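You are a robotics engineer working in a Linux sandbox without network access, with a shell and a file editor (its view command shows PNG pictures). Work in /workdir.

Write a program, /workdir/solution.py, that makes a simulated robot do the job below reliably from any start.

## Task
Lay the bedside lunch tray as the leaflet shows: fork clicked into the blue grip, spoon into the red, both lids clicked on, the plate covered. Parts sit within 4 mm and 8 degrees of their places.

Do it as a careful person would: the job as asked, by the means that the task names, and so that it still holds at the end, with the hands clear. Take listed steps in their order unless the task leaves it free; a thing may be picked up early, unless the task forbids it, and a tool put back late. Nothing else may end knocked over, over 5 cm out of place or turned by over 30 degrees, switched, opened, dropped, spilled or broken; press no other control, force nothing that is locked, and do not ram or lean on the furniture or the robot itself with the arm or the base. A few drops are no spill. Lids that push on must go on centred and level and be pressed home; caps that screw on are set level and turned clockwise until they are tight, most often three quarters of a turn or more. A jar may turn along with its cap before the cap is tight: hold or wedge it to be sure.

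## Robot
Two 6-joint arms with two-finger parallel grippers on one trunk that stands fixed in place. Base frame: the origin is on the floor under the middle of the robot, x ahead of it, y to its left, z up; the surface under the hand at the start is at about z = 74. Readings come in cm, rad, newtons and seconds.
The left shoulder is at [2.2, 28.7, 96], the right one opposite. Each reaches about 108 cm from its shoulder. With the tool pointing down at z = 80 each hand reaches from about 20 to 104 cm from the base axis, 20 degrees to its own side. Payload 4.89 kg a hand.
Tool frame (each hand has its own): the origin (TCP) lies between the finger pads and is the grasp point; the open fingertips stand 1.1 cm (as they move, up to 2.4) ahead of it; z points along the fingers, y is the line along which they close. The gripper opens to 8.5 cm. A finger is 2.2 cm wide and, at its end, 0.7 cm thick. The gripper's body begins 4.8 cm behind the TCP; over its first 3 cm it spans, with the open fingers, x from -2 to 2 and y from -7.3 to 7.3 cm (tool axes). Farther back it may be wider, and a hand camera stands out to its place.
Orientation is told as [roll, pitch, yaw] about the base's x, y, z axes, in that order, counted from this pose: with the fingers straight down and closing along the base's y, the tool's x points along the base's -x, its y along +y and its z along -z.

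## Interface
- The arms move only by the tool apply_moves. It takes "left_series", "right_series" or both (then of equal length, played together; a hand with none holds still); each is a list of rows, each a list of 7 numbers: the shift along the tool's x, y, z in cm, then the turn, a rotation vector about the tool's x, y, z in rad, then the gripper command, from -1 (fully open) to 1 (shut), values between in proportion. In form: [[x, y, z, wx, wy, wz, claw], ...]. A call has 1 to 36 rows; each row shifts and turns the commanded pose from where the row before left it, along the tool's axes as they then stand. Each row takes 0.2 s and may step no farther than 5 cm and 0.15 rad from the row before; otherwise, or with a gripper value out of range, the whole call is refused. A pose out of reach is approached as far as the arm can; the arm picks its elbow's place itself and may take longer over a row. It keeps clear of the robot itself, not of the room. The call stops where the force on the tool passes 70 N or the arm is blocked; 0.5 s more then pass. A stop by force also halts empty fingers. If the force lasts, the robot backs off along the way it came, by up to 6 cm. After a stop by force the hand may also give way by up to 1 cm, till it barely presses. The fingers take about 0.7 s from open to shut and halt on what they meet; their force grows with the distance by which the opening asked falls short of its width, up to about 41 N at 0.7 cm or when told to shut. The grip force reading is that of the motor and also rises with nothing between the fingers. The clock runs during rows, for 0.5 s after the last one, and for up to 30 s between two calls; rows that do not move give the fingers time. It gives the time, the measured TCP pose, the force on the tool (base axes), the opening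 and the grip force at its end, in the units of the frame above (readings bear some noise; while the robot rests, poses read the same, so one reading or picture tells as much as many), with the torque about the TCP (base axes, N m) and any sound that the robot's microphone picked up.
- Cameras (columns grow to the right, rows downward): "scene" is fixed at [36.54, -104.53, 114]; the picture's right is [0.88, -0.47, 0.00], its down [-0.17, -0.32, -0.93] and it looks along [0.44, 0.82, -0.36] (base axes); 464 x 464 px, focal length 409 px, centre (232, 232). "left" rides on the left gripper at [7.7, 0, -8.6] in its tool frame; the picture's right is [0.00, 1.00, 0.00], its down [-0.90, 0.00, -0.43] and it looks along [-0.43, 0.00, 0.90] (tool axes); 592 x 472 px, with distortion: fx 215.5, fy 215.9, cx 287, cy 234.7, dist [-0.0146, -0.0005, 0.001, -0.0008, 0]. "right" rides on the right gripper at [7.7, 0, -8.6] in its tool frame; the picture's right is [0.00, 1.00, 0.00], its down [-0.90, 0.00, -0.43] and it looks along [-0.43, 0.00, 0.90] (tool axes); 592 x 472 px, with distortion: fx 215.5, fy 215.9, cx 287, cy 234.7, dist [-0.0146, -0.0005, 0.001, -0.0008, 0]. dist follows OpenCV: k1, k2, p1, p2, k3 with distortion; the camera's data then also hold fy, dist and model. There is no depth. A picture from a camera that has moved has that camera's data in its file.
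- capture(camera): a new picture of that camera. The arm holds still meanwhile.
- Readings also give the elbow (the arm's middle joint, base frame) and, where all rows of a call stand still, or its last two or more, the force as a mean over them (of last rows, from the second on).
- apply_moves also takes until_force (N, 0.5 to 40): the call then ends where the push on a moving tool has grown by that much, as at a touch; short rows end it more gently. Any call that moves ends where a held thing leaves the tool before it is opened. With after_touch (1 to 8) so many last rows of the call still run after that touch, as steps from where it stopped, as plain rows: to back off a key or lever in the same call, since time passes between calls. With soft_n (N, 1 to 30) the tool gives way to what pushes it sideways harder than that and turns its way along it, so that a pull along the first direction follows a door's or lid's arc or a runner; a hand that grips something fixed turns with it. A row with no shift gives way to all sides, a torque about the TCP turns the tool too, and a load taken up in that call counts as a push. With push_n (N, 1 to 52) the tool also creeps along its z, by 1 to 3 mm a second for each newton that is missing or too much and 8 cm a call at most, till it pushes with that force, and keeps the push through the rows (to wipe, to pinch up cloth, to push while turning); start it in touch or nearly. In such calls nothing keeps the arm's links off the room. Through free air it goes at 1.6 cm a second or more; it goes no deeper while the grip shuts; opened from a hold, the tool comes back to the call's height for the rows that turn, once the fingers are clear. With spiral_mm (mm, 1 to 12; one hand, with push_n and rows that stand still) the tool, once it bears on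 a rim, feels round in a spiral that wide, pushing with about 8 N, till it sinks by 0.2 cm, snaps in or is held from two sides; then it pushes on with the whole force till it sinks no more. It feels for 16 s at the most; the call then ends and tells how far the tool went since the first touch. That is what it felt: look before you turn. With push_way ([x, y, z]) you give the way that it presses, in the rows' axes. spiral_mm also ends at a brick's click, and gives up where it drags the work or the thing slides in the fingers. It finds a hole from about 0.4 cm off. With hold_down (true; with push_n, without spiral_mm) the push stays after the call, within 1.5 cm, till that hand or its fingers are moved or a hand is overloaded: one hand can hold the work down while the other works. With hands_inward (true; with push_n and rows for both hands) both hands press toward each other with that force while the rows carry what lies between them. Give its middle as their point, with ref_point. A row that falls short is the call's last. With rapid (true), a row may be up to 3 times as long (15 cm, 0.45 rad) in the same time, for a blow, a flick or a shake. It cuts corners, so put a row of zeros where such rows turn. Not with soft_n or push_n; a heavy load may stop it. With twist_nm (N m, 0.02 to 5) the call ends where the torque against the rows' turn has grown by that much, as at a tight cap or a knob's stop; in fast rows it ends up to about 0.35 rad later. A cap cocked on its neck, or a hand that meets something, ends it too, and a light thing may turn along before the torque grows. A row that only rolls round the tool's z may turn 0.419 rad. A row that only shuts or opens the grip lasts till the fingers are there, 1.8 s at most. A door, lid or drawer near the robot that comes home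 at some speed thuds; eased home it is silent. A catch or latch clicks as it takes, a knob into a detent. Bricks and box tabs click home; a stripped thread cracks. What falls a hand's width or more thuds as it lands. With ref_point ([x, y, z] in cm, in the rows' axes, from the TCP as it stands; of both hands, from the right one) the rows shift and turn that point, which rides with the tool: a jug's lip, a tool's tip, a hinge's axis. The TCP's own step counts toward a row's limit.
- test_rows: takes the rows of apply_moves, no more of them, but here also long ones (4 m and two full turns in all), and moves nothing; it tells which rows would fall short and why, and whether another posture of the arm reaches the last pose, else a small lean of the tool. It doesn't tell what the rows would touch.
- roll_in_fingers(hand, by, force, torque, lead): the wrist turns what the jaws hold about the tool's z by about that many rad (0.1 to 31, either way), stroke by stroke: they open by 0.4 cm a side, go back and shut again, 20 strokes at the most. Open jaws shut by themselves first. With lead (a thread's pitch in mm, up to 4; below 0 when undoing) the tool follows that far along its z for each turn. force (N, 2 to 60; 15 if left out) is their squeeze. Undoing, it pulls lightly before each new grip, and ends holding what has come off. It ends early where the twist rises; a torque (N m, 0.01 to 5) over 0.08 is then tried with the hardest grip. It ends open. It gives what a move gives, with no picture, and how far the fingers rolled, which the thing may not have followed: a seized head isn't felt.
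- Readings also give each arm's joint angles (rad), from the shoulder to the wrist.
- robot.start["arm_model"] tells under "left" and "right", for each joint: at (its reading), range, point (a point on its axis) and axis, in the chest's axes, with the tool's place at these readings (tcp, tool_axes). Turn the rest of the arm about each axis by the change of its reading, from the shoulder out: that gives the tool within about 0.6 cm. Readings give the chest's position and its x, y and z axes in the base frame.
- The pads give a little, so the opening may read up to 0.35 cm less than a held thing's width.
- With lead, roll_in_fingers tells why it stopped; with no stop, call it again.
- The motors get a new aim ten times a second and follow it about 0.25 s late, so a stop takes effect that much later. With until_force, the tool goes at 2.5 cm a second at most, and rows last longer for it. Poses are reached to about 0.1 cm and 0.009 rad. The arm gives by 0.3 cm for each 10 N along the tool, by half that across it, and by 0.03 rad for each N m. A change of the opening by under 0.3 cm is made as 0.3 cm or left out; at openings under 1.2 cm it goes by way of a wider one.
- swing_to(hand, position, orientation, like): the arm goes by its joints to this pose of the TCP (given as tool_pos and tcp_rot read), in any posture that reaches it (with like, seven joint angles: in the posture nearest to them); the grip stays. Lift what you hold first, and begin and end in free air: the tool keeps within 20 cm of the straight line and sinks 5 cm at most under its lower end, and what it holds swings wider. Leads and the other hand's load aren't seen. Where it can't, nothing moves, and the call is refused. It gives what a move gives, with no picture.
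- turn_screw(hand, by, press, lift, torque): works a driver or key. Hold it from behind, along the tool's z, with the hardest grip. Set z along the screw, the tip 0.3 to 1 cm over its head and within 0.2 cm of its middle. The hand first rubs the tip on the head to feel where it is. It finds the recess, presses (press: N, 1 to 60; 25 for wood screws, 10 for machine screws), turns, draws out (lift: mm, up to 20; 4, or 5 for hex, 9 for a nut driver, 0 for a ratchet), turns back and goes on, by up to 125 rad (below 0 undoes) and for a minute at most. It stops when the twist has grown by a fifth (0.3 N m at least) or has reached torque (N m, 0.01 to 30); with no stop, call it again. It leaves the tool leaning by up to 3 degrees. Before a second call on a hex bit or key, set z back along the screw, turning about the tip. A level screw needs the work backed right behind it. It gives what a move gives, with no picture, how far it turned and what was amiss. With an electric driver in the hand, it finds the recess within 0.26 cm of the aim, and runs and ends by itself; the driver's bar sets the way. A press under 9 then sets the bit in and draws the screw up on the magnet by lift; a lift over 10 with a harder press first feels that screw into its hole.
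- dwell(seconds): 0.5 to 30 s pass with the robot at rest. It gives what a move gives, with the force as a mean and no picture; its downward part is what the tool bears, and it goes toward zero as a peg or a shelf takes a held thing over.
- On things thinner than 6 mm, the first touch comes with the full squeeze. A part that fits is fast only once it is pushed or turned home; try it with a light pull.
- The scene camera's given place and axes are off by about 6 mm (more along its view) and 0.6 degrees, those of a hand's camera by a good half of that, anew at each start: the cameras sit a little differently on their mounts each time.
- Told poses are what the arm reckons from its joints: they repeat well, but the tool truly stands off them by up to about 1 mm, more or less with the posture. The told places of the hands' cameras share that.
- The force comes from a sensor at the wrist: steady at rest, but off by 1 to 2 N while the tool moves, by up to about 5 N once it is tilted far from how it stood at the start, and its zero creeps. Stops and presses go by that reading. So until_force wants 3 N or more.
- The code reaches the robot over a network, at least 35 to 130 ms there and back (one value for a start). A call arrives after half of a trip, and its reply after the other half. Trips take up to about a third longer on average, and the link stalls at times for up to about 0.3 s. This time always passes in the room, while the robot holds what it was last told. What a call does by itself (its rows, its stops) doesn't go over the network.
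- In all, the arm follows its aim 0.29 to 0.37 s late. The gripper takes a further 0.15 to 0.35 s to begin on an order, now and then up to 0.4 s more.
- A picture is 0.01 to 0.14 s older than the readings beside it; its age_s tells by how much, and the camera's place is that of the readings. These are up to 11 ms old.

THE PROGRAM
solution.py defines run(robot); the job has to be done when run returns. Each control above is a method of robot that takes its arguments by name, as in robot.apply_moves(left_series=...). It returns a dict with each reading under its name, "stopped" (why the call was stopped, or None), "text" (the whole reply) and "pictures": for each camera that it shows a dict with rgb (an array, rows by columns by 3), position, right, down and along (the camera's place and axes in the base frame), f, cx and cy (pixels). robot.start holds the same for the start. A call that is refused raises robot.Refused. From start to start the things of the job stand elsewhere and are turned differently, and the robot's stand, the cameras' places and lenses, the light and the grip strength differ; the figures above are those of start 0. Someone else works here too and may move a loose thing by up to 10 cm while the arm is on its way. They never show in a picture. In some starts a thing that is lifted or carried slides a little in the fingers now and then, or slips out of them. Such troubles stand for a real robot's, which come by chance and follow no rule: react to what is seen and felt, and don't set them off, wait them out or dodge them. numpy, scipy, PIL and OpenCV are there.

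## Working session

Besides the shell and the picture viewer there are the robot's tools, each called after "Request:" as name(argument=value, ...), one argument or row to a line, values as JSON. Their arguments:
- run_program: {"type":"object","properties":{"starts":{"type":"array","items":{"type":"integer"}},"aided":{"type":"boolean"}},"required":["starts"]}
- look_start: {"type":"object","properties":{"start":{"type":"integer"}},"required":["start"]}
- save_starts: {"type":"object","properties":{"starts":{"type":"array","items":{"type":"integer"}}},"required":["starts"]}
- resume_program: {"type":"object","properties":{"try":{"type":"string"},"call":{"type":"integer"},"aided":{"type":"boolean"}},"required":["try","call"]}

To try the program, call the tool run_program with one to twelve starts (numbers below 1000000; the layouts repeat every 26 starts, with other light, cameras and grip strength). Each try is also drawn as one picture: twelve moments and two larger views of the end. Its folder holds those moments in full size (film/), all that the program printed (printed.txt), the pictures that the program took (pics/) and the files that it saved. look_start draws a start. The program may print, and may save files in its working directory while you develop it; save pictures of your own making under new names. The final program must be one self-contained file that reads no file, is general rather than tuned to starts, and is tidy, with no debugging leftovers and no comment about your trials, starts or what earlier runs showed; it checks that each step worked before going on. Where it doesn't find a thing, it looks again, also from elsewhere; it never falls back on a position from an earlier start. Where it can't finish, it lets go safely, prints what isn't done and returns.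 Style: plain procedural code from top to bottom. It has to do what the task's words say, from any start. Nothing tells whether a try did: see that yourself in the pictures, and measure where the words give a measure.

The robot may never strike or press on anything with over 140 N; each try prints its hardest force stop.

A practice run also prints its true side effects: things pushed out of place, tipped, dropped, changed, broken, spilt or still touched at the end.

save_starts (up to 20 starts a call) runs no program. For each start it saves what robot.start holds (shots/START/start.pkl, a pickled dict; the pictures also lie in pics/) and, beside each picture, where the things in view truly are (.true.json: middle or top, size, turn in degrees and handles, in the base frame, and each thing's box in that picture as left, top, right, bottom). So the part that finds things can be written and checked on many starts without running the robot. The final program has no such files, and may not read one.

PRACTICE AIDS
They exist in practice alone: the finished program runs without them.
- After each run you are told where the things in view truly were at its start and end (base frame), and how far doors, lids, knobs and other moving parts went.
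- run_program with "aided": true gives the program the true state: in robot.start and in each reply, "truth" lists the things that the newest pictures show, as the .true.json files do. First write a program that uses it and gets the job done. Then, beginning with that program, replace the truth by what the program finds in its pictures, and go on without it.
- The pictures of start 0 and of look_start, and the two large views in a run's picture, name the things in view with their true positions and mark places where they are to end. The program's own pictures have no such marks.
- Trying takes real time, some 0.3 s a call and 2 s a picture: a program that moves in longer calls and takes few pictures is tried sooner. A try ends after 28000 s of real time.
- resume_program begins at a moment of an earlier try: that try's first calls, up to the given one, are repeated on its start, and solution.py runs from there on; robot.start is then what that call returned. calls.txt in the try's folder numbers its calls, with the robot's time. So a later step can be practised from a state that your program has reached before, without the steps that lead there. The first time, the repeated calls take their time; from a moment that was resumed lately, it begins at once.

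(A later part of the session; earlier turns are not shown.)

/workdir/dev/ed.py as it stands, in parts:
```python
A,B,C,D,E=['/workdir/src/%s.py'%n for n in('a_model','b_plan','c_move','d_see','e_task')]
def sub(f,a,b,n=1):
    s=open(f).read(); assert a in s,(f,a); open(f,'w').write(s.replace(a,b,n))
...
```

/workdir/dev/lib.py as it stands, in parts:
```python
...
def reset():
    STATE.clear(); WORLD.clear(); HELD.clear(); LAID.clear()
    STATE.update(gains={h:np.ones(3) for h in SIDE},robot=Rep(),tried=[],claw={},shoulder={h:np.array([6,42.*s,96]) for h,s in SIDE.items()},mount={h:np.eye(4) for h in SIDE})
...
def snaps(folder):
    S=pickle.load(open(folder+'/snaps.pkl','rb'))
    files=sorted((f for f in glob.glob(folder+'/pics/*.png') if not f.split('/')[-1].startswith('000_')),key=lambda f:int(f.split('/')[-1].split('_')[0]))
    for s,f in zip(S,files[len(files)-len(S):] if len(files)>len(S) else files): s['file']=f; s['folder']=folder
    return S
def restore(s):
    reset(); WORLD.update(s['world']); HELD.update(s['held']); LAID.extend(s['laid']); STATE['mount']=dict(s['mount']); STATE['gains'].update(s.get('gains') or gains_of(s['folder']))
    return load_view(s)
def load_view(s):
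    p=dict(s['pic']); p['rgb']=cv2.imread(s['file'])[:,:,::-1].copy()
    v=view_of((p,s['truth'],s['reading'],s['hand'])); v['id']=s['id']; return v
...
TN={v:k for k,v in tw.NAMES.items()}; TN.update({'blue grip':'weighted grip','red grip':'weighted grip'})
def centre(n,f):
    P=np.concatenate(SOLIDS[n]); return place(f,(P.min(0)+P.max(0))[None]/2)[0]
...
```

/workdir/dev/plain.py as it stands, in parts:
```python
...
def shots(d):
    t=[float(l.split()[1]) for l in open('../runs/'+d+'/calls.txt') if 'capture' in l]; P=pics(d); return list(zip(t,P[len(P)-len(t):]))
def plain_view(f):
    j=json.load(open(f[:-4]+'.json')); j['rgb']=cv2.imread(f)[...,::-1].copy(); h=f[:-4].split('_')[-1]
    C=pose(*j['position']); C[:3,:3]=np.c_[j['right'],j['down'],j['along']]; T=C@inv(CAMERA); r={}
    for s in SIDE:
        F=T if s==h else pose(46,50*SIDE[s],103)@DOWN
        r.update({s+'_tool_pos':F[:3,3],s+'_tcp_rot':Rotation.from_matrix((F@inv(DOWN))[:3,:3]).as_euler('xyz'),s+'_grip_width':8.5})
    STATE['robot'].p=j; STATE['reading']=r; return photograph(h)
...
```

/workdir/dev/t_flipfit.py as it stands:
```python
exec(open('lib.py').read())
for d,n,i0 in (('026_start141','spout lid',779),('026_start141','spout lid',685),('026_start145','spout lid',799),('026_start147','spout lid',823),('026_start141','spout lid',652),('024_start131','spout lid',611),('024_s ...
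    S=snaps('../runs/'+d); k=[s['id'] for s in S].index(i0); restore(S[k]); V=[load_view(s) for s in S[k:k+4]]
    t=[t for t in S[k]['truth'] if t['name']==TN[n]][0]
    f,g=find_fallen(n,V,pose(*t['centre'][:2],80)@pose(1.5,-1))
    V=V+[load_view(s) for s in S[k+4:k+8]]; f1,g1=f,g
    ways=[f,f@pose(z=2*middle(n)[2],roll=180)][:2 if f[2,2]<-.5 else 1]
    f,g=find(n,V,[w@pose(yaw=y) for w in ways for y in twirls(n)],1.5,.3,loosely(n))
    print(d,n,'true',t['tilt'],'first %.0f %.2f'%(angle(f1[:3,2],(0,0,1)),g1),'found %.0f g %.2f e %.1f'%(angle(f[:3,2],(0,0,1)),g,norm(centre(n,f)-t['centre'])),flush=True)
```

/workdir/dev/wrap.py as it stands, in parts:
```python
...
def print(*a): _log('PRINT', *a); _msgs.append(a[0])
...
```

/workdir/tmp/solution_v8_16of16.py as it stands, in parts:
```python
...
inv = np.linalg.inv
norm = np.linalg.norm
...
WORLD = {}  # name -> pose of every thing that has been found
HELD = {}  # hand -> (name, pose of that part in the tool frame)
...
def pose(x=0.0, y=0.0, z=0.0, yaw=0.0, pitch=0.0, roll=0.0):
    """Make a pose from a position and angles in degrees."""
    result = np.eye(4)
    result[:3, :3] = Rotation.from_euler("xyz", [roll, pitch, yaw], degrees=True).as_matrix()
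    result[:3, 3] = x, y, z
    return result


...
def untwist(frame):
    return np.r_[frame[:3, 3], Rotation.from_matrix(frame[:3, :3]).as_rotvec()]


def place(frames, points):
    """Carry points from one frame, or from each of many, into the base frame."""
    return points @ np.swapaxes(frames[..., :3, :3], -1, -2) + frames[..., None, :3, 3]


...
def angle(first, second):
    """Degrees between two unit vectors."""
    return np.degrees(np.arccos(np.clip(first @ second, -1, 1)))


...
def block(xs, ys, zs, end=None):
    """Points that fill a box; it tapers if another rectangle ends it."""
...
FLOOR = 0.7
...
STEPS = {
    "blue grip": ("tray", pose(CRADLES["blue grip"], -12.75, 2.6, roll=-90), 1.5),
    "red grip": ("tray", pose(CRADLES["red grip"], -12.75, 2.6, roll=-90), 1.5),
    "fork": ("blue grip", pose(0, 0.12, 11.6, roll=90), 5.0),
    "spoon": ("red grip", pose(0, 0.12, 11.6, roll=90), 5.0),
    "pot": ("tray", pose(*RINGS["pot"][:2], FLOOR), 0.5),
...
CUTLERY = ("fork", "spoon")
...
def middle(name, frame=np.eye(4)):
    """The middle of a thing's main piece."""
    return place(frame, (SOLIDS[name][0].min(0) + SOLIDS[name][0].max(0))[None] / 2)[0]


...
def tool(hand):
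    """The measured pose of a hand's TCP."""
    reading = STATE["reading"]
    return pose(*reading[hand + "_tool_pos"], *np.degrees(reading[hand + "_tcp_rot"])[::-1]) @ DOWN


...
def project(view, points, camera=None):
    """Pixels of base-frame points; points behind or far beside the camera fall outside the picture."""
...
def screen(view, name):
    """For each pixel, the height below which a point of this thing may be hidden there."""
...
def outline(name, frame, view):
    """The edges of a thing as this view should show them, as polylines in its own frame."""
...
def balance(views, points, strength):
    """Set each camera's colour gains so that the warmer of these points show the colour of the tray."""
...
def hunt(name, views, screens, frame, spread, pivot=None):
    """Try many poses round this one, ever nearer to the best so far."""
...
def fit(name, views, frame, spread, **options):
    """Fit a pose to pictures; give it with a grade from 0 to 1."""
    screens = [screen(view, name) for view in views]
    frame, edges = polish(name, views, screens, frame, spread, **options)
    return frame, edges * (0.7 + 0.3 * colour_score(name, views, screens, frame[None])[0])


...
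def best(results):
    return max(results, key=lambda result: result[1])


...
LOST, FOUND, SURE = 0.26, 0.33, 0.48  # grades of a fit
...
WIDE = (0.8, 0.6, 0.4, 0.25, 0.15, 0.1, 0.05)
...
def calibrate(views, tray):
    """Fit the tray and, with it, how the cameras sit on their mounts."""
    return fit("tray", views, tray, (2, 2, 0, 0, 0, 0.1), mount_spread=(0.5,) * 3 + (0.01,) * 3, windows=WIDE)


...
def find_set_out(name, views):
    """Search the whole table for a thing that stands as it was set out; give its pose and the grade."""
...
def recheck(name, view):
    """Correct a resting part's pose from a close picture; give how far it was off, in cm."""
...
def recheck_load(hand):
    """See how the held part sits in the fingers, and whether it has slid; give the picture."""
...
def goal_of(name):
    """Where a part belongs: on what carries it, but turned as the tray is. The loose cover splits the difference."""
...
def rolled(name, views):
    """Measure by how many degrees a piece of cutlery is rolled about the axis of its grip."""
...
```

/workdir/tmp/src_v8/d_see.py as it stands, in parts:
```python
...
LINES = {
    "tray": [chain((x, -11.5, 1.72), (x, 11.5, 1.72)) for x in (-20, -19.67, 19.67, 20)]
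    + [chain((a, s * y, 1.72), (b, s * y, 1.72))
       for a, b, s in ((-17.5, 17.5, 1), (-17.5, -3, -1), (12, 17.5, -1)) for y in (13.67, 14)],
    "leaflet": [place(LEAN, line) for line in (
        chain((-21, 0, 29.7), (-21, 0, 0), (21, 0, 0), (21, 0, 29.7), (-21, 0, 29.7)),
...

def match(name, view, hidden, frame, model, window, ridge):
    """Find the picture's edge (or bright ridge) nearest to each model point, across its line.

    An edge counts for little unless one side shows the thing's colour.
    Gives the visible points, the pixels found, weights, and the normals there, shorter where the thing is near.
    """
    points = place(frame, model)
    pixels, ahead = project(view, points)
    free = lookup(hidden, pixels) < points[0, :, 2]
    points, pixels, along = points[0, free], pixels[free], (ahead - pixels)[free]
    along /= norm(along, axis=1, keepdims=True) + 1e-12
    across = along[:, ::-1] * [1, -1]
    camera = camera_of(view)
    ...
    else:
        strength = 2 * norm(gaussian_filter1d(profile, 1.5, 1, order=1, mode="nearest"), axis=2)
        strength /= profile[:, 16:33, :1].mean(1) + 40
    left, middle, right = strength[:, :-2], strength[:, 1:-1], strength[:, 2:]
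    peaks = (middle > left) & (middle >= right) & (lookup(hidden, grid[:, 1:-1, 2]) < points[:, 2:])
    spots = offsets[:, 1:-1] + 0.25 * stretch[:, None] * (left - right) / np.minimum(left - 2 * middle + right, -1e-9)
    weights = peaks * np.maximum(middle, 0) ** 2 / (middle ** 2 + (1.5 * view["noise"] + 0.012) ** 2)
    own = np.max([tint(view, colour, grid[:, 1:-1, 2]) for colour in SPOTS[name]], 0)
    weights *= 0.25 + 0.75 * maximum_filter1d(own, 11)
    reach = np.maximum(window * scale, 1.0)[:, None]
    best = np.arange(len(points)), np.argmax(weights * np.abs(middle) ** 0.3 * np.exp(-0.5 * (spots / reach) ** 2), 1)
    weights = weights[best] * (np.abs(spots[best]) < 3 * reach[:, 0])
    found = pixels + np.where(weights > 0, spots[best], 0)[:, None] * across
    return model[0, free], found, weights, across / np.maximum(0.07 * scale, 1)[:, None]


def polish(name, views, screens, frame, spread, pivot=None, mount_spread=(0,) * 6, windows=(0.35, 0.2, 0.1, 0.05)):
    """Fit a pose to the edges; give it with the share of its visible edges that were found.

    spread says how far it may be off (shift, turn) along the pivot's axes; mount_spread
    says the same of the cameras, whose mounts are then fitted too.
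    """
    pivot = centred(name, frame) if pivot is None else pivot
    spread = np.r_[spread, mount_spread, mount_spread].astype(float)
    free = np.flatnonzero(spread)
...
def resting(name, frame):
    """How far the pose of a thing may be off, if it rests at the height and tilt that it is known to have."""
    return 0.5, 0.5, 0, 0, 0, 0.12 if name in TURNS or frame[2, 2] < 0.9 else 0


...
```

```bash
cd /workdir/dev; cat > t_sheen.py <<'EOF'
exec(open('plain.py').read())
if len(sys.argv)>1: exec(open(sys.argv[1]).read())
I=[]
for d,tr,n,T,a,b in (('029_start1009',(74.5,-10,-90),'red grip',pose(64,38.2,74),300,315),('029_start1015',(66.4,1.2,-91),'blue grip',None,110,165)):
    reset(); S=shots(d); V=[plain_view(f) for t,f in S if t<104][:16]; WORLD['tray']=pose(*tr[:2],74,tr[2])
    balance(V,place(WORLD['tray'],block((-17,17),(-11,11),(FLOOR,FLOOR))),1.)
    for _ in range(2): WORLD['tray'],g=calibrate(V,WORLD['tray'])
    if T is None: T=find_set_out(n,V)[0]; print('blue at',T[:3,3],[round(t) for t,f in S if 100<t<260])
    k=0
    for t,f in S:
        if a<t<b:
            v=plain_view(f); h=v['hand']; F=tool(h)
            if h not in HELD:
                it=inv(pose(z=-2.5)@F)@T
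                if abs(middle(n,it)[2])>2 or abs(it[1,3])>.6: continue
                it[1,3]=0; HELD[h]=n,it
            before=HELD[h][1]; WORLD[n]=F@before; g0=fit(n,[v],WORLD[n],(.15,.05,.15,.02,.05,.03),pivot=F@pose(z=1.5))[1]
            recheck_load(h); g1=fit(n,[v],WORLD[n],(.01,)*3+(.001,)*3)[1]
            print(d,'%.0f'%t,'in tool',middle(n,before),'->',middle(n,HELD[h][1]),'turn %.1f'%angle(before[:3,2],HELD[h][1][:3,2]),'grades %.2f %.2f'%(g0,g1),'centre',middle(n,WORLD[n]))
            k+=1
            if k<=3:
                im=cv2.imread(f); s=1.7; M=np.array([[s,0,110-s*287],[0,s,-60*s]]); im=cv2.warpAffine(im,M,(220,640),flags=cv2.INTER_CUBIC); im=(255*(im/255.)**.6).astype(np.uint8)
                for l in outline(n,WORLD[n],v): cv2.polylines(im,[(project(v,place(WORLD[n],l))*s+M[:,2]).round().astype(np.int32)],False,(0,255,255),1)
                I.append(im)
cv2.imwrite('../tmp/a.png',np.hstack(I))
EOF
python t_sheen.py
```

```text
029_start1009 302 in tool [ 1.383 -0.013 -0.338] -> [ 1.393  0.029 -0.336] turn 0.1 grades 0.47 0.47 centre [64.198 37.82  81.491]
029_start1009 311 in tool [ 1.393  0.029 -0.336] -> [ 1.386  0.036 -0.349] turn 0.6 grades 0.70 0.70 centre [ 66.869 -16.698  78.833]
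blue at [61.034 53.454 74.   ] [101, 115, 123, 125, 134, 144, 150, 157, 164, 168, 176, 182, 187, 192, 197, 203, 210, 215, 220, 226, 231, 239, 245]
029_start1015 134 in tool [ 0.132 -0.016  1.67 ] -> [ 1.723 -0.024  2.912] turn 2.7 grades 0.49 0.79 centre [61.061 53.38  79.482]
029_start1015 144 in tool [ 1.723 -0.024  2.912] -> [ 1.731 -0.022  2.9  ] turn 0.4 grades 0.82 0.79 centre [58.693 -0.316 79.595]
029_start1015 150 in tool [ 1.731 -0.022  2.9  ] -> [ 1.73  -0.021  2.9  ] turn 0.0 grades 0.82 0.79 centre [58.764 -0.325 79.374]
029_start1015 157 in tool [ 1.73  -0.021  2.9  ] -> [ 1.73 -0.02  2.9 ] turn 0.0 grades 0.82 0.79 centre [58.759 -0.353 79.392]
029_start1015 164 in tool [ 1.73 -0.02  2.9 ] -> [ 1.73  -0.018  2.899] turn 0.1 grades 0.82 0.79 centre [58.818 -0.409 79.417]
```

View /workdir/tmp/a.png

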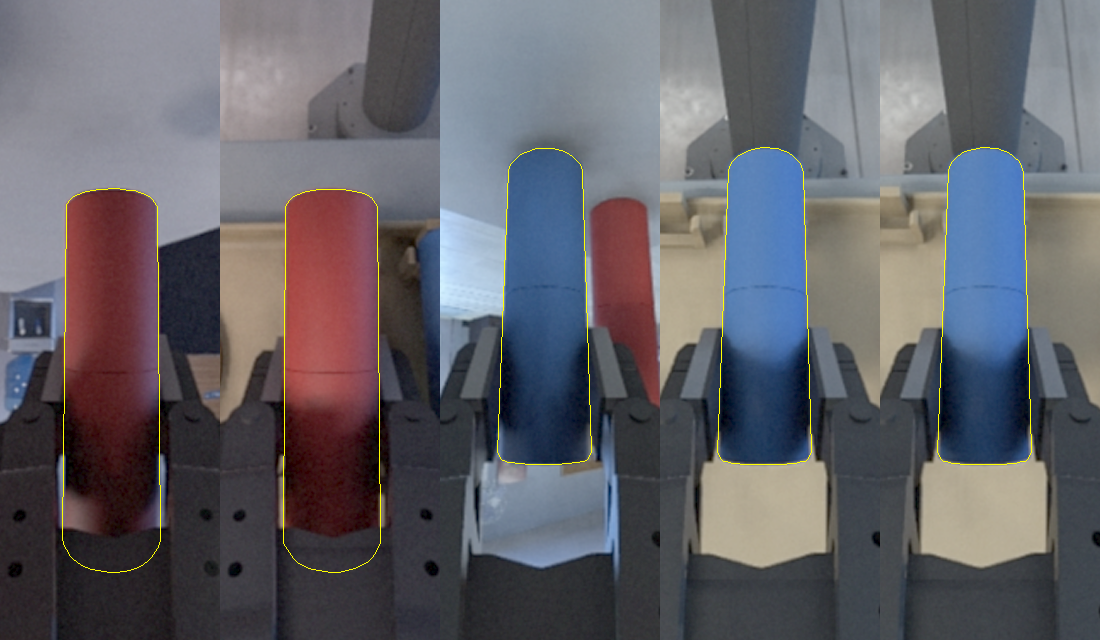

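```bash
cd /workdir/dev; cat > t_own.py <<'EOF'
exec(open('plain.py').read())
import random
SRC=open('../src/d_see.py').read(); body=SRC[SRC.index('def match('):SRC.index('def polish(')]
def variant(cm):
    exec(body.replace('maximum_filter1d(own, 11)','maximum_filter1d(own, 1 + 2 * max(5, round(%g * scale.mean())))'%(2*cm)),globals())
CM=(0,.25,.4)
if sys.argv[1]=='a':
    d='029_start1009'; reset(); S=shots(d); V=[plain_view(f) for t,f in S if t<104]; WORLD['tray']=pose(74.5,-10,74,-90)
    balance(V,place(WORLD['tray'],block((-17,17),(-11,11),(FLOOR,FLOOR))),1.)
    for _ in range(2): WORLD['tray'],g=calibrate(V,WORLD['tray'])
    T=pose(64.0,38.2,74); W=[plain_view(f) for t,f in S if 165<t<196 or 278<t<296]
    for cm in CM:
        variant(cm); o=[]
        for v in W:
            g0=fit('red grip',[v],T,resting('red grip',T))[1]; F=pose(2.3,.95)@T; f,g=fit('red grip',[v],F,resting('red grip',T)); o.append('%.2f/%.2f'%(g0,g))
        print(cm,*o)
else:
    random.seed(1); E={cm:[] for cm in CM}
    for d in sorted(glob.glob('../runs/027_*')+glob.glob('../runs/030_*')):
        S=snaps(d)
        for s in S:
            n=s['tag'].split('/')[0]
            if not n.startswith(('take:','carry:')) or random.random()>.45: continue
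            n=n.split(':')[1]; T=[t for t in s['truth'] or [] if t['name']==TN[n]]
            if not T: continue
            v=restore(s); b=WORLD[n]; c=min((np.array(t['centre']) for t in T),key=lambda c:norm(c-centre(n,b)))
            if norm(c-centre(n,b))>.6: continue
            for cm in CM:
                variant(cm); WORLD[n]=b
                try: recheck(n,v); e=norm((centre(n,WORLD[n])-c)[:2])
                except RuntimeError: e=9
                E[cm].append((n,e))
    for cm in CM:
        e=np.array([x for _,x in E[cm]]); print(cm,len(e),'mean %.3f p90 %.3f p99 %.3f max %.2f'%(e.mean(),*np.percentile(e,(90,99)),e.max()),' '.join('%s %.3f'%(n[:7],np.mean([x for m,x in E[cm] if m==n])) for n in STEPS))
EOF
python t_own.py a & timeout 560 python t_own.py b; wait; awk '{t=$1+0; if(t>=290&&t<=306)print}' ../runs/023_start121/log.txt | grep -E "= (fit|find|recheck) " | cut -c1-150
```

```text
0 0.57/0.63 0.56/0.59 0.56/0.49 0.55/0.65 0.55/0.60 0.59/0.51 0.54/0.61 0.56/0.58 0.56/0.48 0.54/0.61 0.53/0.63 0.58/0.59 0.59/0.51 0.53/0.61 0.57/0.45
0.25 0.62/0.63 0.64/0.59 0.65/0.49 0.58/0.65 0.62/0.61 0.68/0.51 0.60/0.61 0.64/0.59 0.64/0.49 0.59/0.61 0.58/0.64 0.64/0.59 0.65/0.51 0.60/0.62 0.61/0.45
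0.4 0.70/0.62 0.70/0.59 0.73/0.47 0.67/0.65 0.68/0.61 0.74/0.51 0.68/0.62 0.70/0.58 0.71/0.47 0.67/0.61 0.66/0.62 0.70/0.59 0.72/0.51 0.65/0.62 0.70/0.46
0 246 mean 0.100 p90 0.189 p99 0.262 max 0.29 blue gr 0.128 red gri 0.099 fork 0.110 spoon 0.159 pot 0.123 cup 0.071 card 0.103 plate 0.075 cover 0.092 bowl 0.078 bowl li 0.091 holder 0.131 beaker 0.102 spout l 0.092
0.25 246 mean 0.100 p90 0.189 p99 0.263 max 0.29 blue gr 0.128 red gri 0.099 fork 0.110 spoon 0.159 pot 0.123 cup 0.071 card 0.103 plate 0.075 cover 0.092 bowl 0.078 bowl li 0.090 holder 0.131 beaker 0.102 spout l 0.092
0.4 246 mean 0.100 p90 0.189 p99 0.266 max 0.29 blue gr 0.128 red gri 0.099 fork 0.110 spoon 0.159 pot 0.123 cup 0.071 card 0.103 plate 0.075 cover 0.093 bowl 0.078 bowl li 0.090 holder 0.131 beaker 0.102 spout l 0.092
 293.1        = fit (spoon) -> (<70.92 -5.39 77.46|-90 -0 0>, 0.52)  
 293.1        = fit (spoon) -> (<70.92 -5.39 77.46|-90 -0 0>, 0.52)  
 293.1        = fit (spoon) -> (<70.94 -5.39 77.46|-90 -0 0>, 0.52)  
 293.1        = fit (red grip) -> (<52.81 -5.24 76.60|0 90 0>, 0.72)  
 293.1        = find (red grip) -> (<52.80 -5.24 76.60|0 90 0>, 0.73)  
 293.1      = recheck (red grip) -> 0.24 ERR red grip [-0.19 -0.01  0.  ] tilt 90/90 yaw -45/-89.0 
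 303.6        = fit (spoon) -> (<70.29 -5.17 76.59|-91 0 0>, 0.23)  
 303.6        = fit (spoon) -> (<70.18 -5.17 76.59|-91 0 0>, 0.23)  
 303.6        = fit (spoon) -> (<70.20 -5.15 76.59|-90 0 0>, 0.23)  
 303.6        = fit (red grip) -> (<53.05 -5.15 76.60|-0 90 0>, 0.53)  
 303.6        = find (red grip) -> (<56.73 -5.15 76.60|-0 90 0>, 0.66)  
 303.6      = recheck (red grip) -> 3.94 ERR red grip [ 0.03  0.05 -0.2 ] tilt 90/86 yaw -45/-91.0 
```

```bash
cd /workdir/dev; cat > /tmp/e.py <<'EOF'
exec(open('ed.py').read())
sub(D,'''    weights *= 0.25 + 0.75 * maximum_filter1d(own, 11)
''','''    weights *= 0.25 + 0.75 * maximum_filter1d(own, 1 + 2 * max(5, round(0.8 * scale.mean())))
''')
sub(D,'''    An edge counts for little unless one side shows the thing's colour.
''','''    An edge counts for little unless the thing's colour shows beside it, beyond a strip of sheen.
''')
EOF
python /tmp/e.py; ./build.sh; cat > t_own2.py <<'EOF'
exec(open('plain.py').read())
import random
SRC=open('../src/d_see.py').read(); body=SRC[SRC.index('def match('):SRC.index('def polish(')]
def variant(k): exec(body.replace('0.8 * scale.mean()','%g * scale.mean()'%k),globals())
random.seed(2); E={0:[],.8:[]}; G={0:[],.8:[]}
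s=[s for s in snaps('../runs/023_start121') if abs(s['reading']['t']-303.6)<.3][0]
for k in E:
    variant(k); v=restore(s); print('moved grip',k,'%.2f'%recheck('red grip',v))
for d in sorted(glob.glob('../runs/027_*')+glob.glob('../runs/030_*')):
    for s in snaps(d):
        tag=s['tag'].split('/')[0]
        if tag.startswith('recheck_load') and random.random()<.4:
            h=s['hand']; n=s['held'][h][0]; T=[t for t in s['truth'] or [] if t['name']==TN[n]]
            if not T: continue
            for k in E:
                variant(k); v=restore(s); photograph0=photograph; photograph=lambda h:v
                try: recheck_load(h); e=min(norm(centre(n,WORLD[n])-t['centre']) for t in T)
                except RuntimeError: e=9
                photograph=photograph0; E[k].append(e)
        if tag.startswith('take:') and random.random()<.3:   # believed 3..8 cm from where it is: should read as gone
            n=tag[5:]; v=restore(s); a=random.random()*6.3; r=random.uniform(3,8); F=pose(r*np.cos(a),r*np.sin(a))@WORLD[n]
            for k in G: variant(k); G[k].append(fit(n,[v],F,resting(n,F))[1])
for k in E:
    e=np.array(E[k]); g=np.array(G[k]); print(k,'held',len(e),'mean %.3f p90 %.3f max %.2f'%(e.mean(),np.percentile(e,90),e.max()),'| empty place',len(g),'mean %.3f over LOST %d over FOUND %d'%(g.mean(),(g>LOST).sum(),(g>FOUND).sum()))
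EOF
timeout 560 python t_own2.py & timeout 560 python t_flipfit.py | cut -c1-90; wait
```

```text
1671 solution.py
moved grip 0 3.94
moved grip 0.8 3.93
0 held 132 mean 0.116 p90 0.193 max 0.33 | empty place 112 mean 0.097 over LOST 3 over FOUND 2
0.8 held 132 mean 0.117 p90 0.193 max 0.33 | empty place 112 mean 0.099 over LOST 3 over FOUND 2
026_start141 spout lid true 17 first 167 0.75 found 15 g 0.78 e 0.0
026_start141 spout lid true 152 first 151 0.60 found 151 g 0.64 e 0.1
026_start145 spout lid true 151 first 153 0.69 found 153 g 0.72 e 0.2
026_start147 spout lid true 141 first 141 0.70 found 141 g 0.75 e 0.1
026_start141 spout lid true 109 first 109 0.74 found 109 g 0.74 e 0.1
024_start131 spout lid true 123 first 124 0.73 found 124 g 0.68 e 0.1
024_start130 spout lid true 27 first 26 0.78 found 25 g 0.79 e 0.1
026_start145 cup true 45 first 49 0.60 found 46 g 0.71 e 0.1
026_start145 cup true 28 first 29 0.71 found 29 g 0.76 e 0.1
026_start145 cup true 40 first 42 0.70 found 41 g 0.71 e 0.0
```

```bash
cd /workdir/dev; cat > t_lev.py <<'EOF'
exec(open('plain.py').read())
def setup(d,tr):
    reset(); S=shots(d); V=[plain_view(f) for t,f in S][:16]; WORLD['tray']=pose(*tr[:2],74,tr[2])
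    balance(V,place(WORLD['tray'],block((-17,17),(-11,11),(FLOOR,FLOOR))),1.)
    for _ in range(2): WORLD['tray'],g=calibrate(V,WORLD['tray'])
    return S
def rolls(V):
    WORLD['tray']=fit('tray',V,WORLD['tray'],(.5,.5,0,0,0,.03),windows=WIDE)[0]; o=[]
    for n in CUTLERY:
        g=STEPS[n][0]; WORLD[g]=goal_of(g); WORLD[g]=fit(g,V,WORLD[g],resting(g,WORLD[g]))[0]
    for n in CUTLERY:
        try: o.append('%s %.1f'%(n,rolled(n,V)))
        except RuntimeError: o.append(n+' ?')
    return o
if __name__=='__main__':
    S=setup('029_start1010',(70.6,5.4,-90)); A=[(t,f) for t,f in S if 330<t<870]; print([round(t) for t,f in A])
    k=0
    while k+3<len(A):
        if A[k+3][0]-A[k][0]<19 and (k+4==len(A) or A[k+4][0]-A[k+3][0]>12): print(round(A[k+3][0]),rolls([plain_view(f) for t,f in A[k:k+4]]),flush=True); k+=4
        else: k+=1
    print('end',rolls([plain_view(f) for t,f in S[-4:]]))
EOF
python t_lev.py; grep -h -E "rolled" ../runs/030_start*/log.txt | awk '{printf "%s %s %s; ", $1,$4,$6}'
```

```text
[334, 344, 348, 353, 361, 367, 370, 376, 383, 419, 422, 428, 435, 470, 474, 479, 487, 520, 524, 529, 537, 571, 574, 580, 587, 623, 626, 632, 639, 674, 678, 683, 690, 724, 728, 733, 741, 776, 779, 785, 792, 828, 832, 838, 845, 856, 861, 865, 869]
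383 ['fork 7.4', 'spoon 1.2']
435 ['fork 0.0', 'spoon -0.5']
487 ['fork -12.1', 'spoon 1.4']
537 ['fork 2.5', 'spoon 1.6']
587 ['fork -13.5', 'spoon 1.1']
639 ['fork 3.3', 'spoon 2.8']
690 ['fork -13.3', 'spoon 2.6']
741 ['fork 4.0', 'spoon 1.0']
792 ['fork -13.2', 'spoon 1.3']
869 ['fork -0.6', 'spoon 4.6']
end ['fork -1.0', 'spoon 4.7']
443.2 (fork) -2.00; 443.2 (spoon) -7.84; 488.4 (fork) -1.83; 488.4 (spoon) 2.21; 385.9 (fork) -0.12; 385.9 (spoon) 3.10; 481.2 (fork) 0.02; 481.2 (spoon) 0.19; 378.8 (fork) 2.40; 378.8 (spoon) -5.84; 429.6 (fork) 1.96; 429.6 (spoon) 4.65; 478.2 (fork) 2.14; 478.2 (spoon) -0.09; 386.9 (fork) 2.88; 386.9 (spoon) -2.95; 
```

```bash
cd /workdir/dev; cat > /tmp/t.py <<'EOF'
exec(open('t_lev.py').read().split("if __name__")[0])
SRC=open('../src/d_see.py').read(); body=SRC[SRC.index('def match('):SRC.index('def polish(')]
def variant(k): exec(body.replace('0.8 * scale.mean()','%g * scale.mean()'%k),globals())
S=setup('029_start1010',(70.6,5.4,-90)); at=lambda t:[plain_view(f) for u,f in S if t-17.9<u<t+.6][-4:]
V=at(361); WORLD['tray']=fit('tray',V,WORLD['tray'],(.5,.5,0,0,0,.03),windows=WIDE)[0]
for n in CUTLERY:
    g=STEPS[n][0]; WORLD[g]=goal_of(g); WORLD[g]=fit(g,V,WORLD[g],resting(g,WORLD[g]))[0]; WORLD[n]=goal_of(n)
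axis=pose(*middle('fork')); n='fork'; I=[]
for t in (383,435,487,537,587,639,845):
    V=at(t)
    for k in (0,.8):
        variant(k); R=[]
        for turn in (-30,-15,0,15,30):
            f,g=fit(n,V,goal_of(n)@axis@pose(pitch=turn)@inv(axis),(0.1,0.2,0,0,0.15,0.02)); e=untwist(inv(goal_of(n))@f); R.append((np.degrees(e[4]),g,f))
        print(t,k,' '.join('%.0f(%.3f)'%r[:2] for r in R))
    if t==537:
        for r in (R[2],R[4]):
            row=[]
            for v,(u,f) in zip(V,[(u,f) for u,f in S if t-17.9<u<t+.6][-4:]):
                p=project(v,place(r[2],np.array([[0,4.2,0.]])))[0]; s=3.6; M=np.array([[s,0,150-s*p[0]],[0,s,150-s*p[1]]]); im=cv2.warpAffine(cv2.imread(f),M,(300,300),flags=cv2.INTER_CUBIC)
                for l in LINES[n]: cv2.polylines(im,[(project(v,place(r[2],l))*s+M[:,2]).round().astype(np.int32)],False,(0,0,255),1)
                cv2.putText(im,'%.0f'%r[0],(3,14),0,.5,(0,255,255),1); row.append(im)
            I.append(np.hstack(row))
cv2.imwrite('../tmp/a.png',np.vstack(I))
EOF
python /tmp/t.py
```

```text
383 0 -31(0.449) 5(0.611) 7(0.628) 8(0.629) 11(0.611)
383 0.8 -31(0.449) 5(0.611) 7(0.628) 8(0.629) 11(0.611)
435 0 -30(0.445) -11(0.474) -6(0.472) 3(0.577) 18(0.500)
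435 0.8 -30(0.445) -11(0.474) -6(0.472) 3(0.577) 18(0.500)
487 0 -29(0.483) -22(0.508) -17(0.581) -13(0.657) 18(0.436)
487 0.8 -29(0.483) -22(0.508) -17(0.581) -13(0.657) 18(0.436)
537 0 -26(0.431) -12(0.454) -3(0.460) 9(0.569) 19(0.504)
537 0.8 -26(0.431) -12(0.454) -3(0.460) 9(0.569) 19(0.504)
587 0 -28(0.515) -17(0.608) -13(0.653) -13(0.661) 6(0.529)
587 0.8 -28(0.515) -17(0.608) -13(0.653) -13(0.661) 6(0.529)
639 0 -24(0.441) -10(0.459) -4(0.480) 11(0.535) 20(0.500)
639 0.8 -24(0.441) -10(0.459) -4(0.480) 11(0.535) 20(0.500)
845 0 -25(0.437) -10(0.500) -2(0.651) -0(0.646) 12(0.546)
845 0.8 -25(0.437) -10(0.500) -2(0.651) -0(0.646) 12(0.546)
```

View /workdir/tmp/a.png

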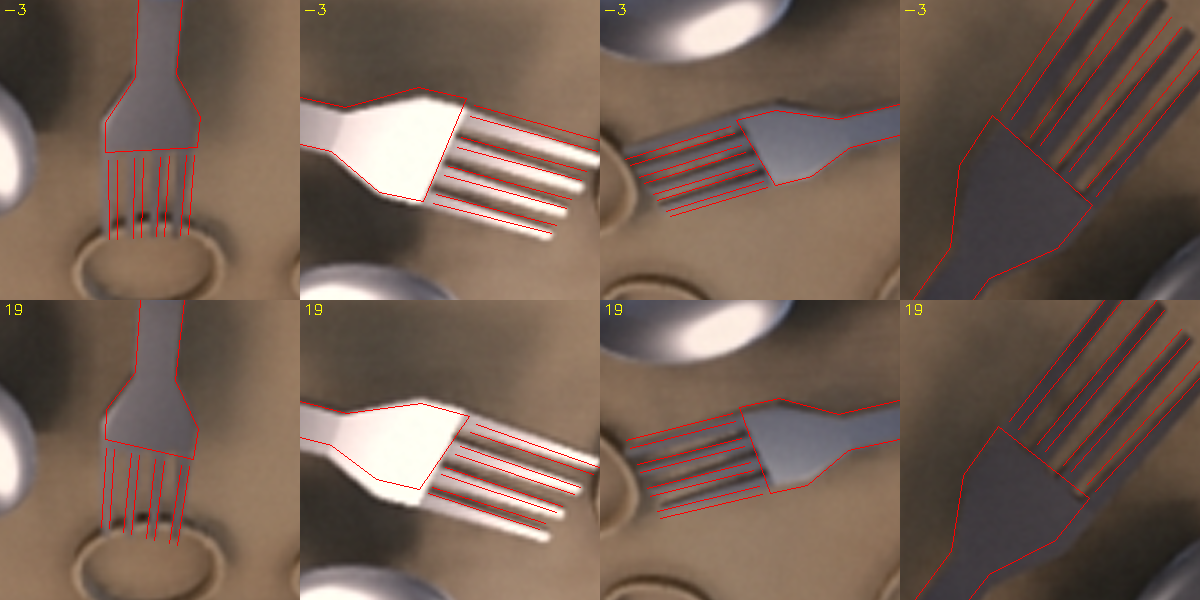

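```bash
cd /workdir/dev; cat > t_lev2.py <<'EOF'
exec(open('t_lev.py').read().split("if __name__")[0])
SP=(0.1,0.2,0,0,0.15,0.02); FR=(0.15,0.2,0.1,0.01,0.15,0.02)
def ways(n,step): a=pose(*middle(n)); return [goal_of(n)@a@pose(pitch=t)@inv(a) for t in range(0,360,step)]
def A(n,V): return best(fit(n,V,w,SP) for w in ways(n,30))
def B(n,V): return best(fit(n,V,w,FR) for w in ways(n,10))
def C(n,V):
    f,g=best(fit(n,V,w,FR) for w in ways(n,30)); sc=[screen(v,n) for v in V]
    return best([(f,g),fit(n,V,hunt(n,V,sc,f,(0.15,0.2,0.1,0.01,0.25,0.02)),FR)])
def D(n,V):
    f,g=best(fit(n,V,w,FR) for w in ways(n,30)); a=pose(*middle(n))
    return best(fit(n,V,f@a@pose(x,pitch=t)@inv(a),FR) for t in range(-18,19,6) for x in (-.15,0,.15))
def show(tag,V,names=CUTLERY):
    o=[]
    for n in names:
        for F in (A,B,C,D): f,g=F(n,V); o.append('%4.0f(%.2f)'%(np.degrees(untwist(inv(goal_of(n))@f)[4]),g))
        o.append('|')
    print(tag,*o,flush=True)
if sys.argv[1]=='a':
    S=setup('029_start1010',(70.6,5.4,-90)); at=lambda t:[plain_view(f) for u,f in S if t-17.9<u<t+.6][-4:]
    V=at(361); WORLD['tray']=fit('tray',V,WORLD['tray'],(.5,.5,0,0,0,.03),windows=WIDE)[0]
    for n in CUTLERY: g=STEPS[n][0]; WORLD[g]=goal_of(g); WORLD[g]=fit(g,V,WORLD[g],resting(g,WORLD[g]))[0]; WORLD[n]=goal_of(n)
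    for t in (383,435,487,537,587,639,690,741,792,845): show(t,at(t))
else:
    for d in sorted(glob.glob('../runs/027_*')+glob.glob('../runs/030_*')):
        L=[s for s in snaps(d) if 'level_cutlery' in s['tag']]
        for k in range(0,min(len(L)-3,8 if '155' not in d else 16),4): restore(L[k+3]); show(d[-4:],[load_view(s) for s in L[k:k+4]])
EOF
timeout 570 python t_lev2.py a > /tmp/a.txt & timeout 570 python t_lev2.py b > /tmp/b.txt; wait; cat /tmp/a.txt /tmp/b.txt
```

```text
383    7(0.63)    8(0.64)    7(0.65)    8(0.65) |   -2(0.69)    2(0.70) -178(0.69) -179(0.70) |
435   18(0.50)    1(0.66)   -0(0.68)    0(0.67) |    0(0.69)    3(0.70) -177(0.71) -177(0.71) |
487  -17(0.58)  -12(0.66)  -14(0.67)  -14(0.68) |    1(0.70) -177(0.72) -177(0.72) -177(0.72) |
537   19(0.50)    4(0.67)    2(0.68)    3(0.68) |    1(0.70) -177(0.73) -177(0.73) -177(0.73) |
587  -13(0.65)  -13(0.67)  -13(0.67)  -14(0.67) |    1(0.70) -177(0.72) -177(0.72) -177(0.72) |
639   20(0.50)    4(0.65) -174(0.59) -178(0.59) |    3(0.71) -178(0.73) -177(0.72) -177(0.72) |
690  -13(0.67)  -13(0.69)  -13(0.69)  -14(0.69) |    2(0.71) -177(0.74) -177(0.74) -177(0.74) |
741   16(0.53)    4(0.68)    4(0.69)    5(0.69) |    2(0.70)    4(0.72)    3(0.73)    3(0.73) |
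792  -13(0.69)  -13(0.70)  -13(0.70)  -14(0.71) |    2(0.72)    3(0.73) -177(0.73) -177(0.73) |
845   -2(0.65)   -1(0.68)   -1(0.68)   -1(0.68) |    1(0.70)    3(0.71) -177(0.71) -177(0.71) |
t148   -3(0.75)   -3(0.75)   -3(0.75)   -3(0.76) |   -2(0.75)   -5(0.77)   -4(0.77)   -4(0.77) |
t149    0(0.69)    0(0.70)    0(0.70)    0(0.70) |   -8(0.72)   -7(0.74)   -7(0.74)   -7(0.74) |
t149    1(0.68)   -1(0.70)   -0(0.70)   -0(0.70) |    3(0.70)    1(0.74)    1(0.74)    2(0.74) |
t150    0(0.68)   -0(0.69)   -0(0.69)   -0(0.69) |   -3(0.68)  179(0.70)  180(0.70)  180(0.70) |
t151   -1(0.69)   -2(0.74)   -2(0.75)   -1(0.75) |   -2(0.72)   -2(0.75)   -3(0.75)   -1(0.75) |
t152    2(0.62)    3(0.63)    3(0.64)    2(0.64) |    0(0.67)    1(0.68)    1(0.68)    1(0.68) |
t153    1(0.66)    1(0.67)    1(0.67)    1(0.67) |   -4(0.67)   -4(0.69)   -3(0.70)   -3(0.70) |
t153    1(0.65)    1(0.67)    1(0.67)    1(0.67) |   -0(0.65)   -3(0.69)   -2(0.70)   -2(0.70) |
t154    2(0.67)   -0(0.71)    0(0.71)   -0(0.72) |   -1(0.74)   -1(0.75)   -1(0.75)   -1(0.75) |
t155    7(0.70)    7(0.71)    6(0.72)    7(0.72) |   -6(0.71)   -5(0.73)   -5(0.73)   -6(0.73) |
t155    6(0.70)    7(0.71)    6(0.72)    7(0.71) |   -6(0.72)   -5(0.73)   -6(0.73)   -5(0.74) |
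t155    6(0.70)    7(0.70)    6(0.71)    7(0.71) |   -6(0.71)   -5(0.72)   -6(0.72)   -5(0.73) |
t155    5(0.68)    5(0.69)    5(0.70)    5(0.70) |   -6(0.70)   -5(0.73)   -5(0.73)   -5(0.74) |
1001   -2(0.70)   -2(0.71)   -2(0.71)   -2(0.71) |   -8(0.73)   -7(0.73)   -8(0.72)   -7(0.73) |
1001   -2(0.70)   -2(0.71)   -2(0.71)   -2(0.72) |    2(0.69)    0(0.73)    0(0.73)    1(0.73) |
1009   -0(0.68)   -0(0.69)   -1(0.70)   -0(0.70) |    5(0.70)    5(0.71)    5(0.71)    5(0.71) |
1010    0(0.68)    0(0.70)    1(0.70)    1(0.70) |    0(0.72)    2(0.73)    0(0.72)    2(0.73) |
1013    2(0.65)    1(0.67)    1(0.68)    1(0.67) |   -6(0.69)  179(0.71)  179(0.71)  179(0.72) |
1013    2(0.65)    1(0.68)    1(0.69)    1(0.68) |    5(0.68)    2(0.71)    0(0.70)    3(0.71) |
1015    3(0.66)    4(0.67)    3(0.68)    3(0.68) |   -3(0.67) -179(0.69) -179(0.69) -180(0.70) |
```

```bash
cd /workdir/dev; python - <<'EOF'
s=open('t_lev2.py').read()
a=s.index('def show'); b=s.index("if sys.argv[1]=='a'")
s=s[:a]+'''def show(tag,V):
    o=[]
    for n in CUTLERY:
        R=[(np.degrees(untwist(inv(goal_of(n))@f)[4]),g) for f,g in (fit(n,V,w,SP) for w in ways(n,6))]
        for k in (5,2,1):
            up,dn=best(r for r in R[::k] if abs(r[0])<90),best(r for r in R[::k] if abs(r[0])>=90); o.append('%3.0f(%.2f %+.2f)'%(*up,up[1]-dn[1]))
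        o.append('|')
    print(tag,*o,flush=True)
'''+s[b:]
open('t_lev2.py','w').write(s)
EOF
timeout 570 python t_lev2.py a > /tmp/a.txt & timeout 570 python t_lev2.py b > /tmp/b.txt; wait; cat /tmp/a.txt /tmp/b.txt
```

```text
383   7(0.63 +0.09)   8(0.63 +0.08)   8(0.63 +0.08) |  -2(0.69 +0.23)   2(0.70 +0.21)   1(0.70 +0.20) |
435  18(0.50 +0.01)   2(0.60 +0.07)   1(0.61 +0.08) |   0(0.69 +0.12)   3(0.70 +0.10)   3(0.70 +0.10) |
487 -17(0.58 +0.08) -13(0.66 +0.15) -13(0.66 +0.15) |   1(0.70 +0.22)   3(0.70 +0.11)   3(0.70 +0.11) |
537  19(0.50 +0.02)  11(0.55 +0.02)  11(0.55 +0.01) |   1(0.70 +0.14)   3(0.71 +0.11)   3(0.71 +0.11) |
587 -13(0.65 +0.02) -13(0.66 +0.02) -13(0.66 +0.02) |   1(0.70 +0.09)   3(0.71 +0.09)   2(0.71 +0.10) |
639  20(0.50 +0.02)  12(0.54 +0.00)  12(0.54 +0.00) |   3(0.71 +0.19)   3(0.71 +0.14)   3(0.71 +0.14) |
690 -13(0.67 +0.05) -13(0.68 +0.06) -13(0.68 +0.05) |   2(0.71 +0.15)   3(0.71 +0.13)   3(0.72 +0.13) |
741  16(0.53 +0.03)   5(0.62 +0.08)   5(0.62 +0.08) |   2(0.70 +0.19)   2(0.71 +0.12)   2(0.71 +0.13) |
792 -13(0.69 +0.05) -13(0.70 +0.06) -13(0.70 +0.06) |   2(0.72 +0.20)   4(0.72 +0.10)   3(0.72 +0.10) |
845  -2(0.65 +0.16)  -1(0.65 +0.13)  -1(0.67 +0.14) |   1(0.70 +0.20)   3(0.71 +0.09)   3(0.71 +0.09) |
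t148  -3(0.75 +0.13)  -3(0.75 +0.13)  -3(0.75 +0.13) |  -2(0.75 +0.20)  -2(0.75 +0.19)  -2(0.75 +0.19) |
t149   0(0.69 +0.16)  -0(0.70 +0.14)  -0(0.70 +0.14) |  -8(0.72 +0.18)  -7(0.73 +0.18)  -7(0.73 +0.18) |
t149   1(0.68 +0.15)   2(0.68 +0.14)   2(0.68 +0.14) |   3(0.70 +0.22)   4(0.72 +0.23)   4(0.72 +0.23) |
t150   0(0.68 +0.16)  -0(0.68 +0.15)  -1(0.68 +0.15) |  -3(0.68 +0.19)  -2(0.69 +0.19)  -2(0.69 +0.18) |
t151  -1(0.69 +0.15)  -0(0.70 +0.15)  -0(0.70 +0.15) |  -2(0.72 +0.19)   2(0.71 +0.18)  -2(0.72 +0.18) |
t152   2(0.62 +0.13)   2(0.62 +0.11)   2(0.62 +0.11) |   0(0.67 +0.19)   1(0.67 +0.18)   3(0.67 +0.18) |
t153   1(0.66 +0.15)   0(0.66 +0.14)   0(0.66 +0.14) |  -4(0.67 +0.20)  -4(0.67 +0.18)  -4(0.67 +0.18) |
t153   1(0.65 +0.14)  -1(0.65 +0.13)   0(0.65 +0.13) |  -0(0.65 +0.19)   0(0.67 +0.21)   0(0.67 +0.21) |
t154   2(0.67 +0.09)  -0(0.67 +0.09)  -0(0.67 +0.08) |  -1(0.74 +0.19)  -1(0.74 +0.19)  -1(0.74 +0.19) |
t155   7(0.70 +0.10)   7(0.70 +0.10)   7(0.70 +0.10) |  -6(0.71 +0.19)  -5(0.72 +0.19)  -5(0.72 +0.18) |
t155   6(0.70 +0.09)   8(0.70 +0.09)   7(0.70 +0.09) |  -6(0.72 +0.22)  -5(0.72 +0.21)  -5(0.72 +0.21) |
t155   6(0.70 +0.09)   6(0.70 +0.09)   6(0.70 +0.09) |  -6(0.71 +0.19)  -6(0.71 +0.19)  -6(0.71 +0.19) |
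t155   5(0.68 +0.08)   5(0.68 +0.08)   5(0.68 +0.08) |  -6(0.70 +0.18)  -0(0.71 +0.19)  -0(0.71 +0.19) |
1001  -2(0.70 +0.12)  -1(0.70 +0.12)  -1(0.70 +0.12) |  -8(0.73 +0.20)  -8(0.73 +0.18)  -8(0.73 +0.17) |
1001  -2(0.70 +0.13)  -1(0.71 +0.13)  -1(0.71 +0.13) |   2(0.69 +0.14)   2(0.71 +0.15)   2(0.71 +0.15) |
1009  -0(0.68 +0.14)   0(0.68 +0.13)   0(0.68 +0.13) |   5(0.70 +0.14)   4(0.70 +0.14)   4(0.70 +0.14) |
1010   0(0.68 +0.14)   1(0.69 +0.12)   1(0.69 +0.12) |   0(0.72 +0.17)   1(0.72 +0.15)   0(0.72 +0.13) |
1013   2(0.65 +0.09)   1(0.65 +0.09)   2(0.65 +0.09) |  -6(0.69 +0.17)  -0(0.69 +0.16)  -1(0.69 +0.17) |
1013   2(0.65 +0.09)   3(0.65 +0.09)   0(0.66 +0.10) |   5(0.68 +0.15)   5(0.68 +0.16)   5(0.68 +0.16) |
1015   3(0.66 +0.09)   2(0.66 +0.09)   2(0.66 +0.09) |  -3(0.67 +0.15)  -4(0.68 +0.15)  -3(0.68 +0.15) |
```

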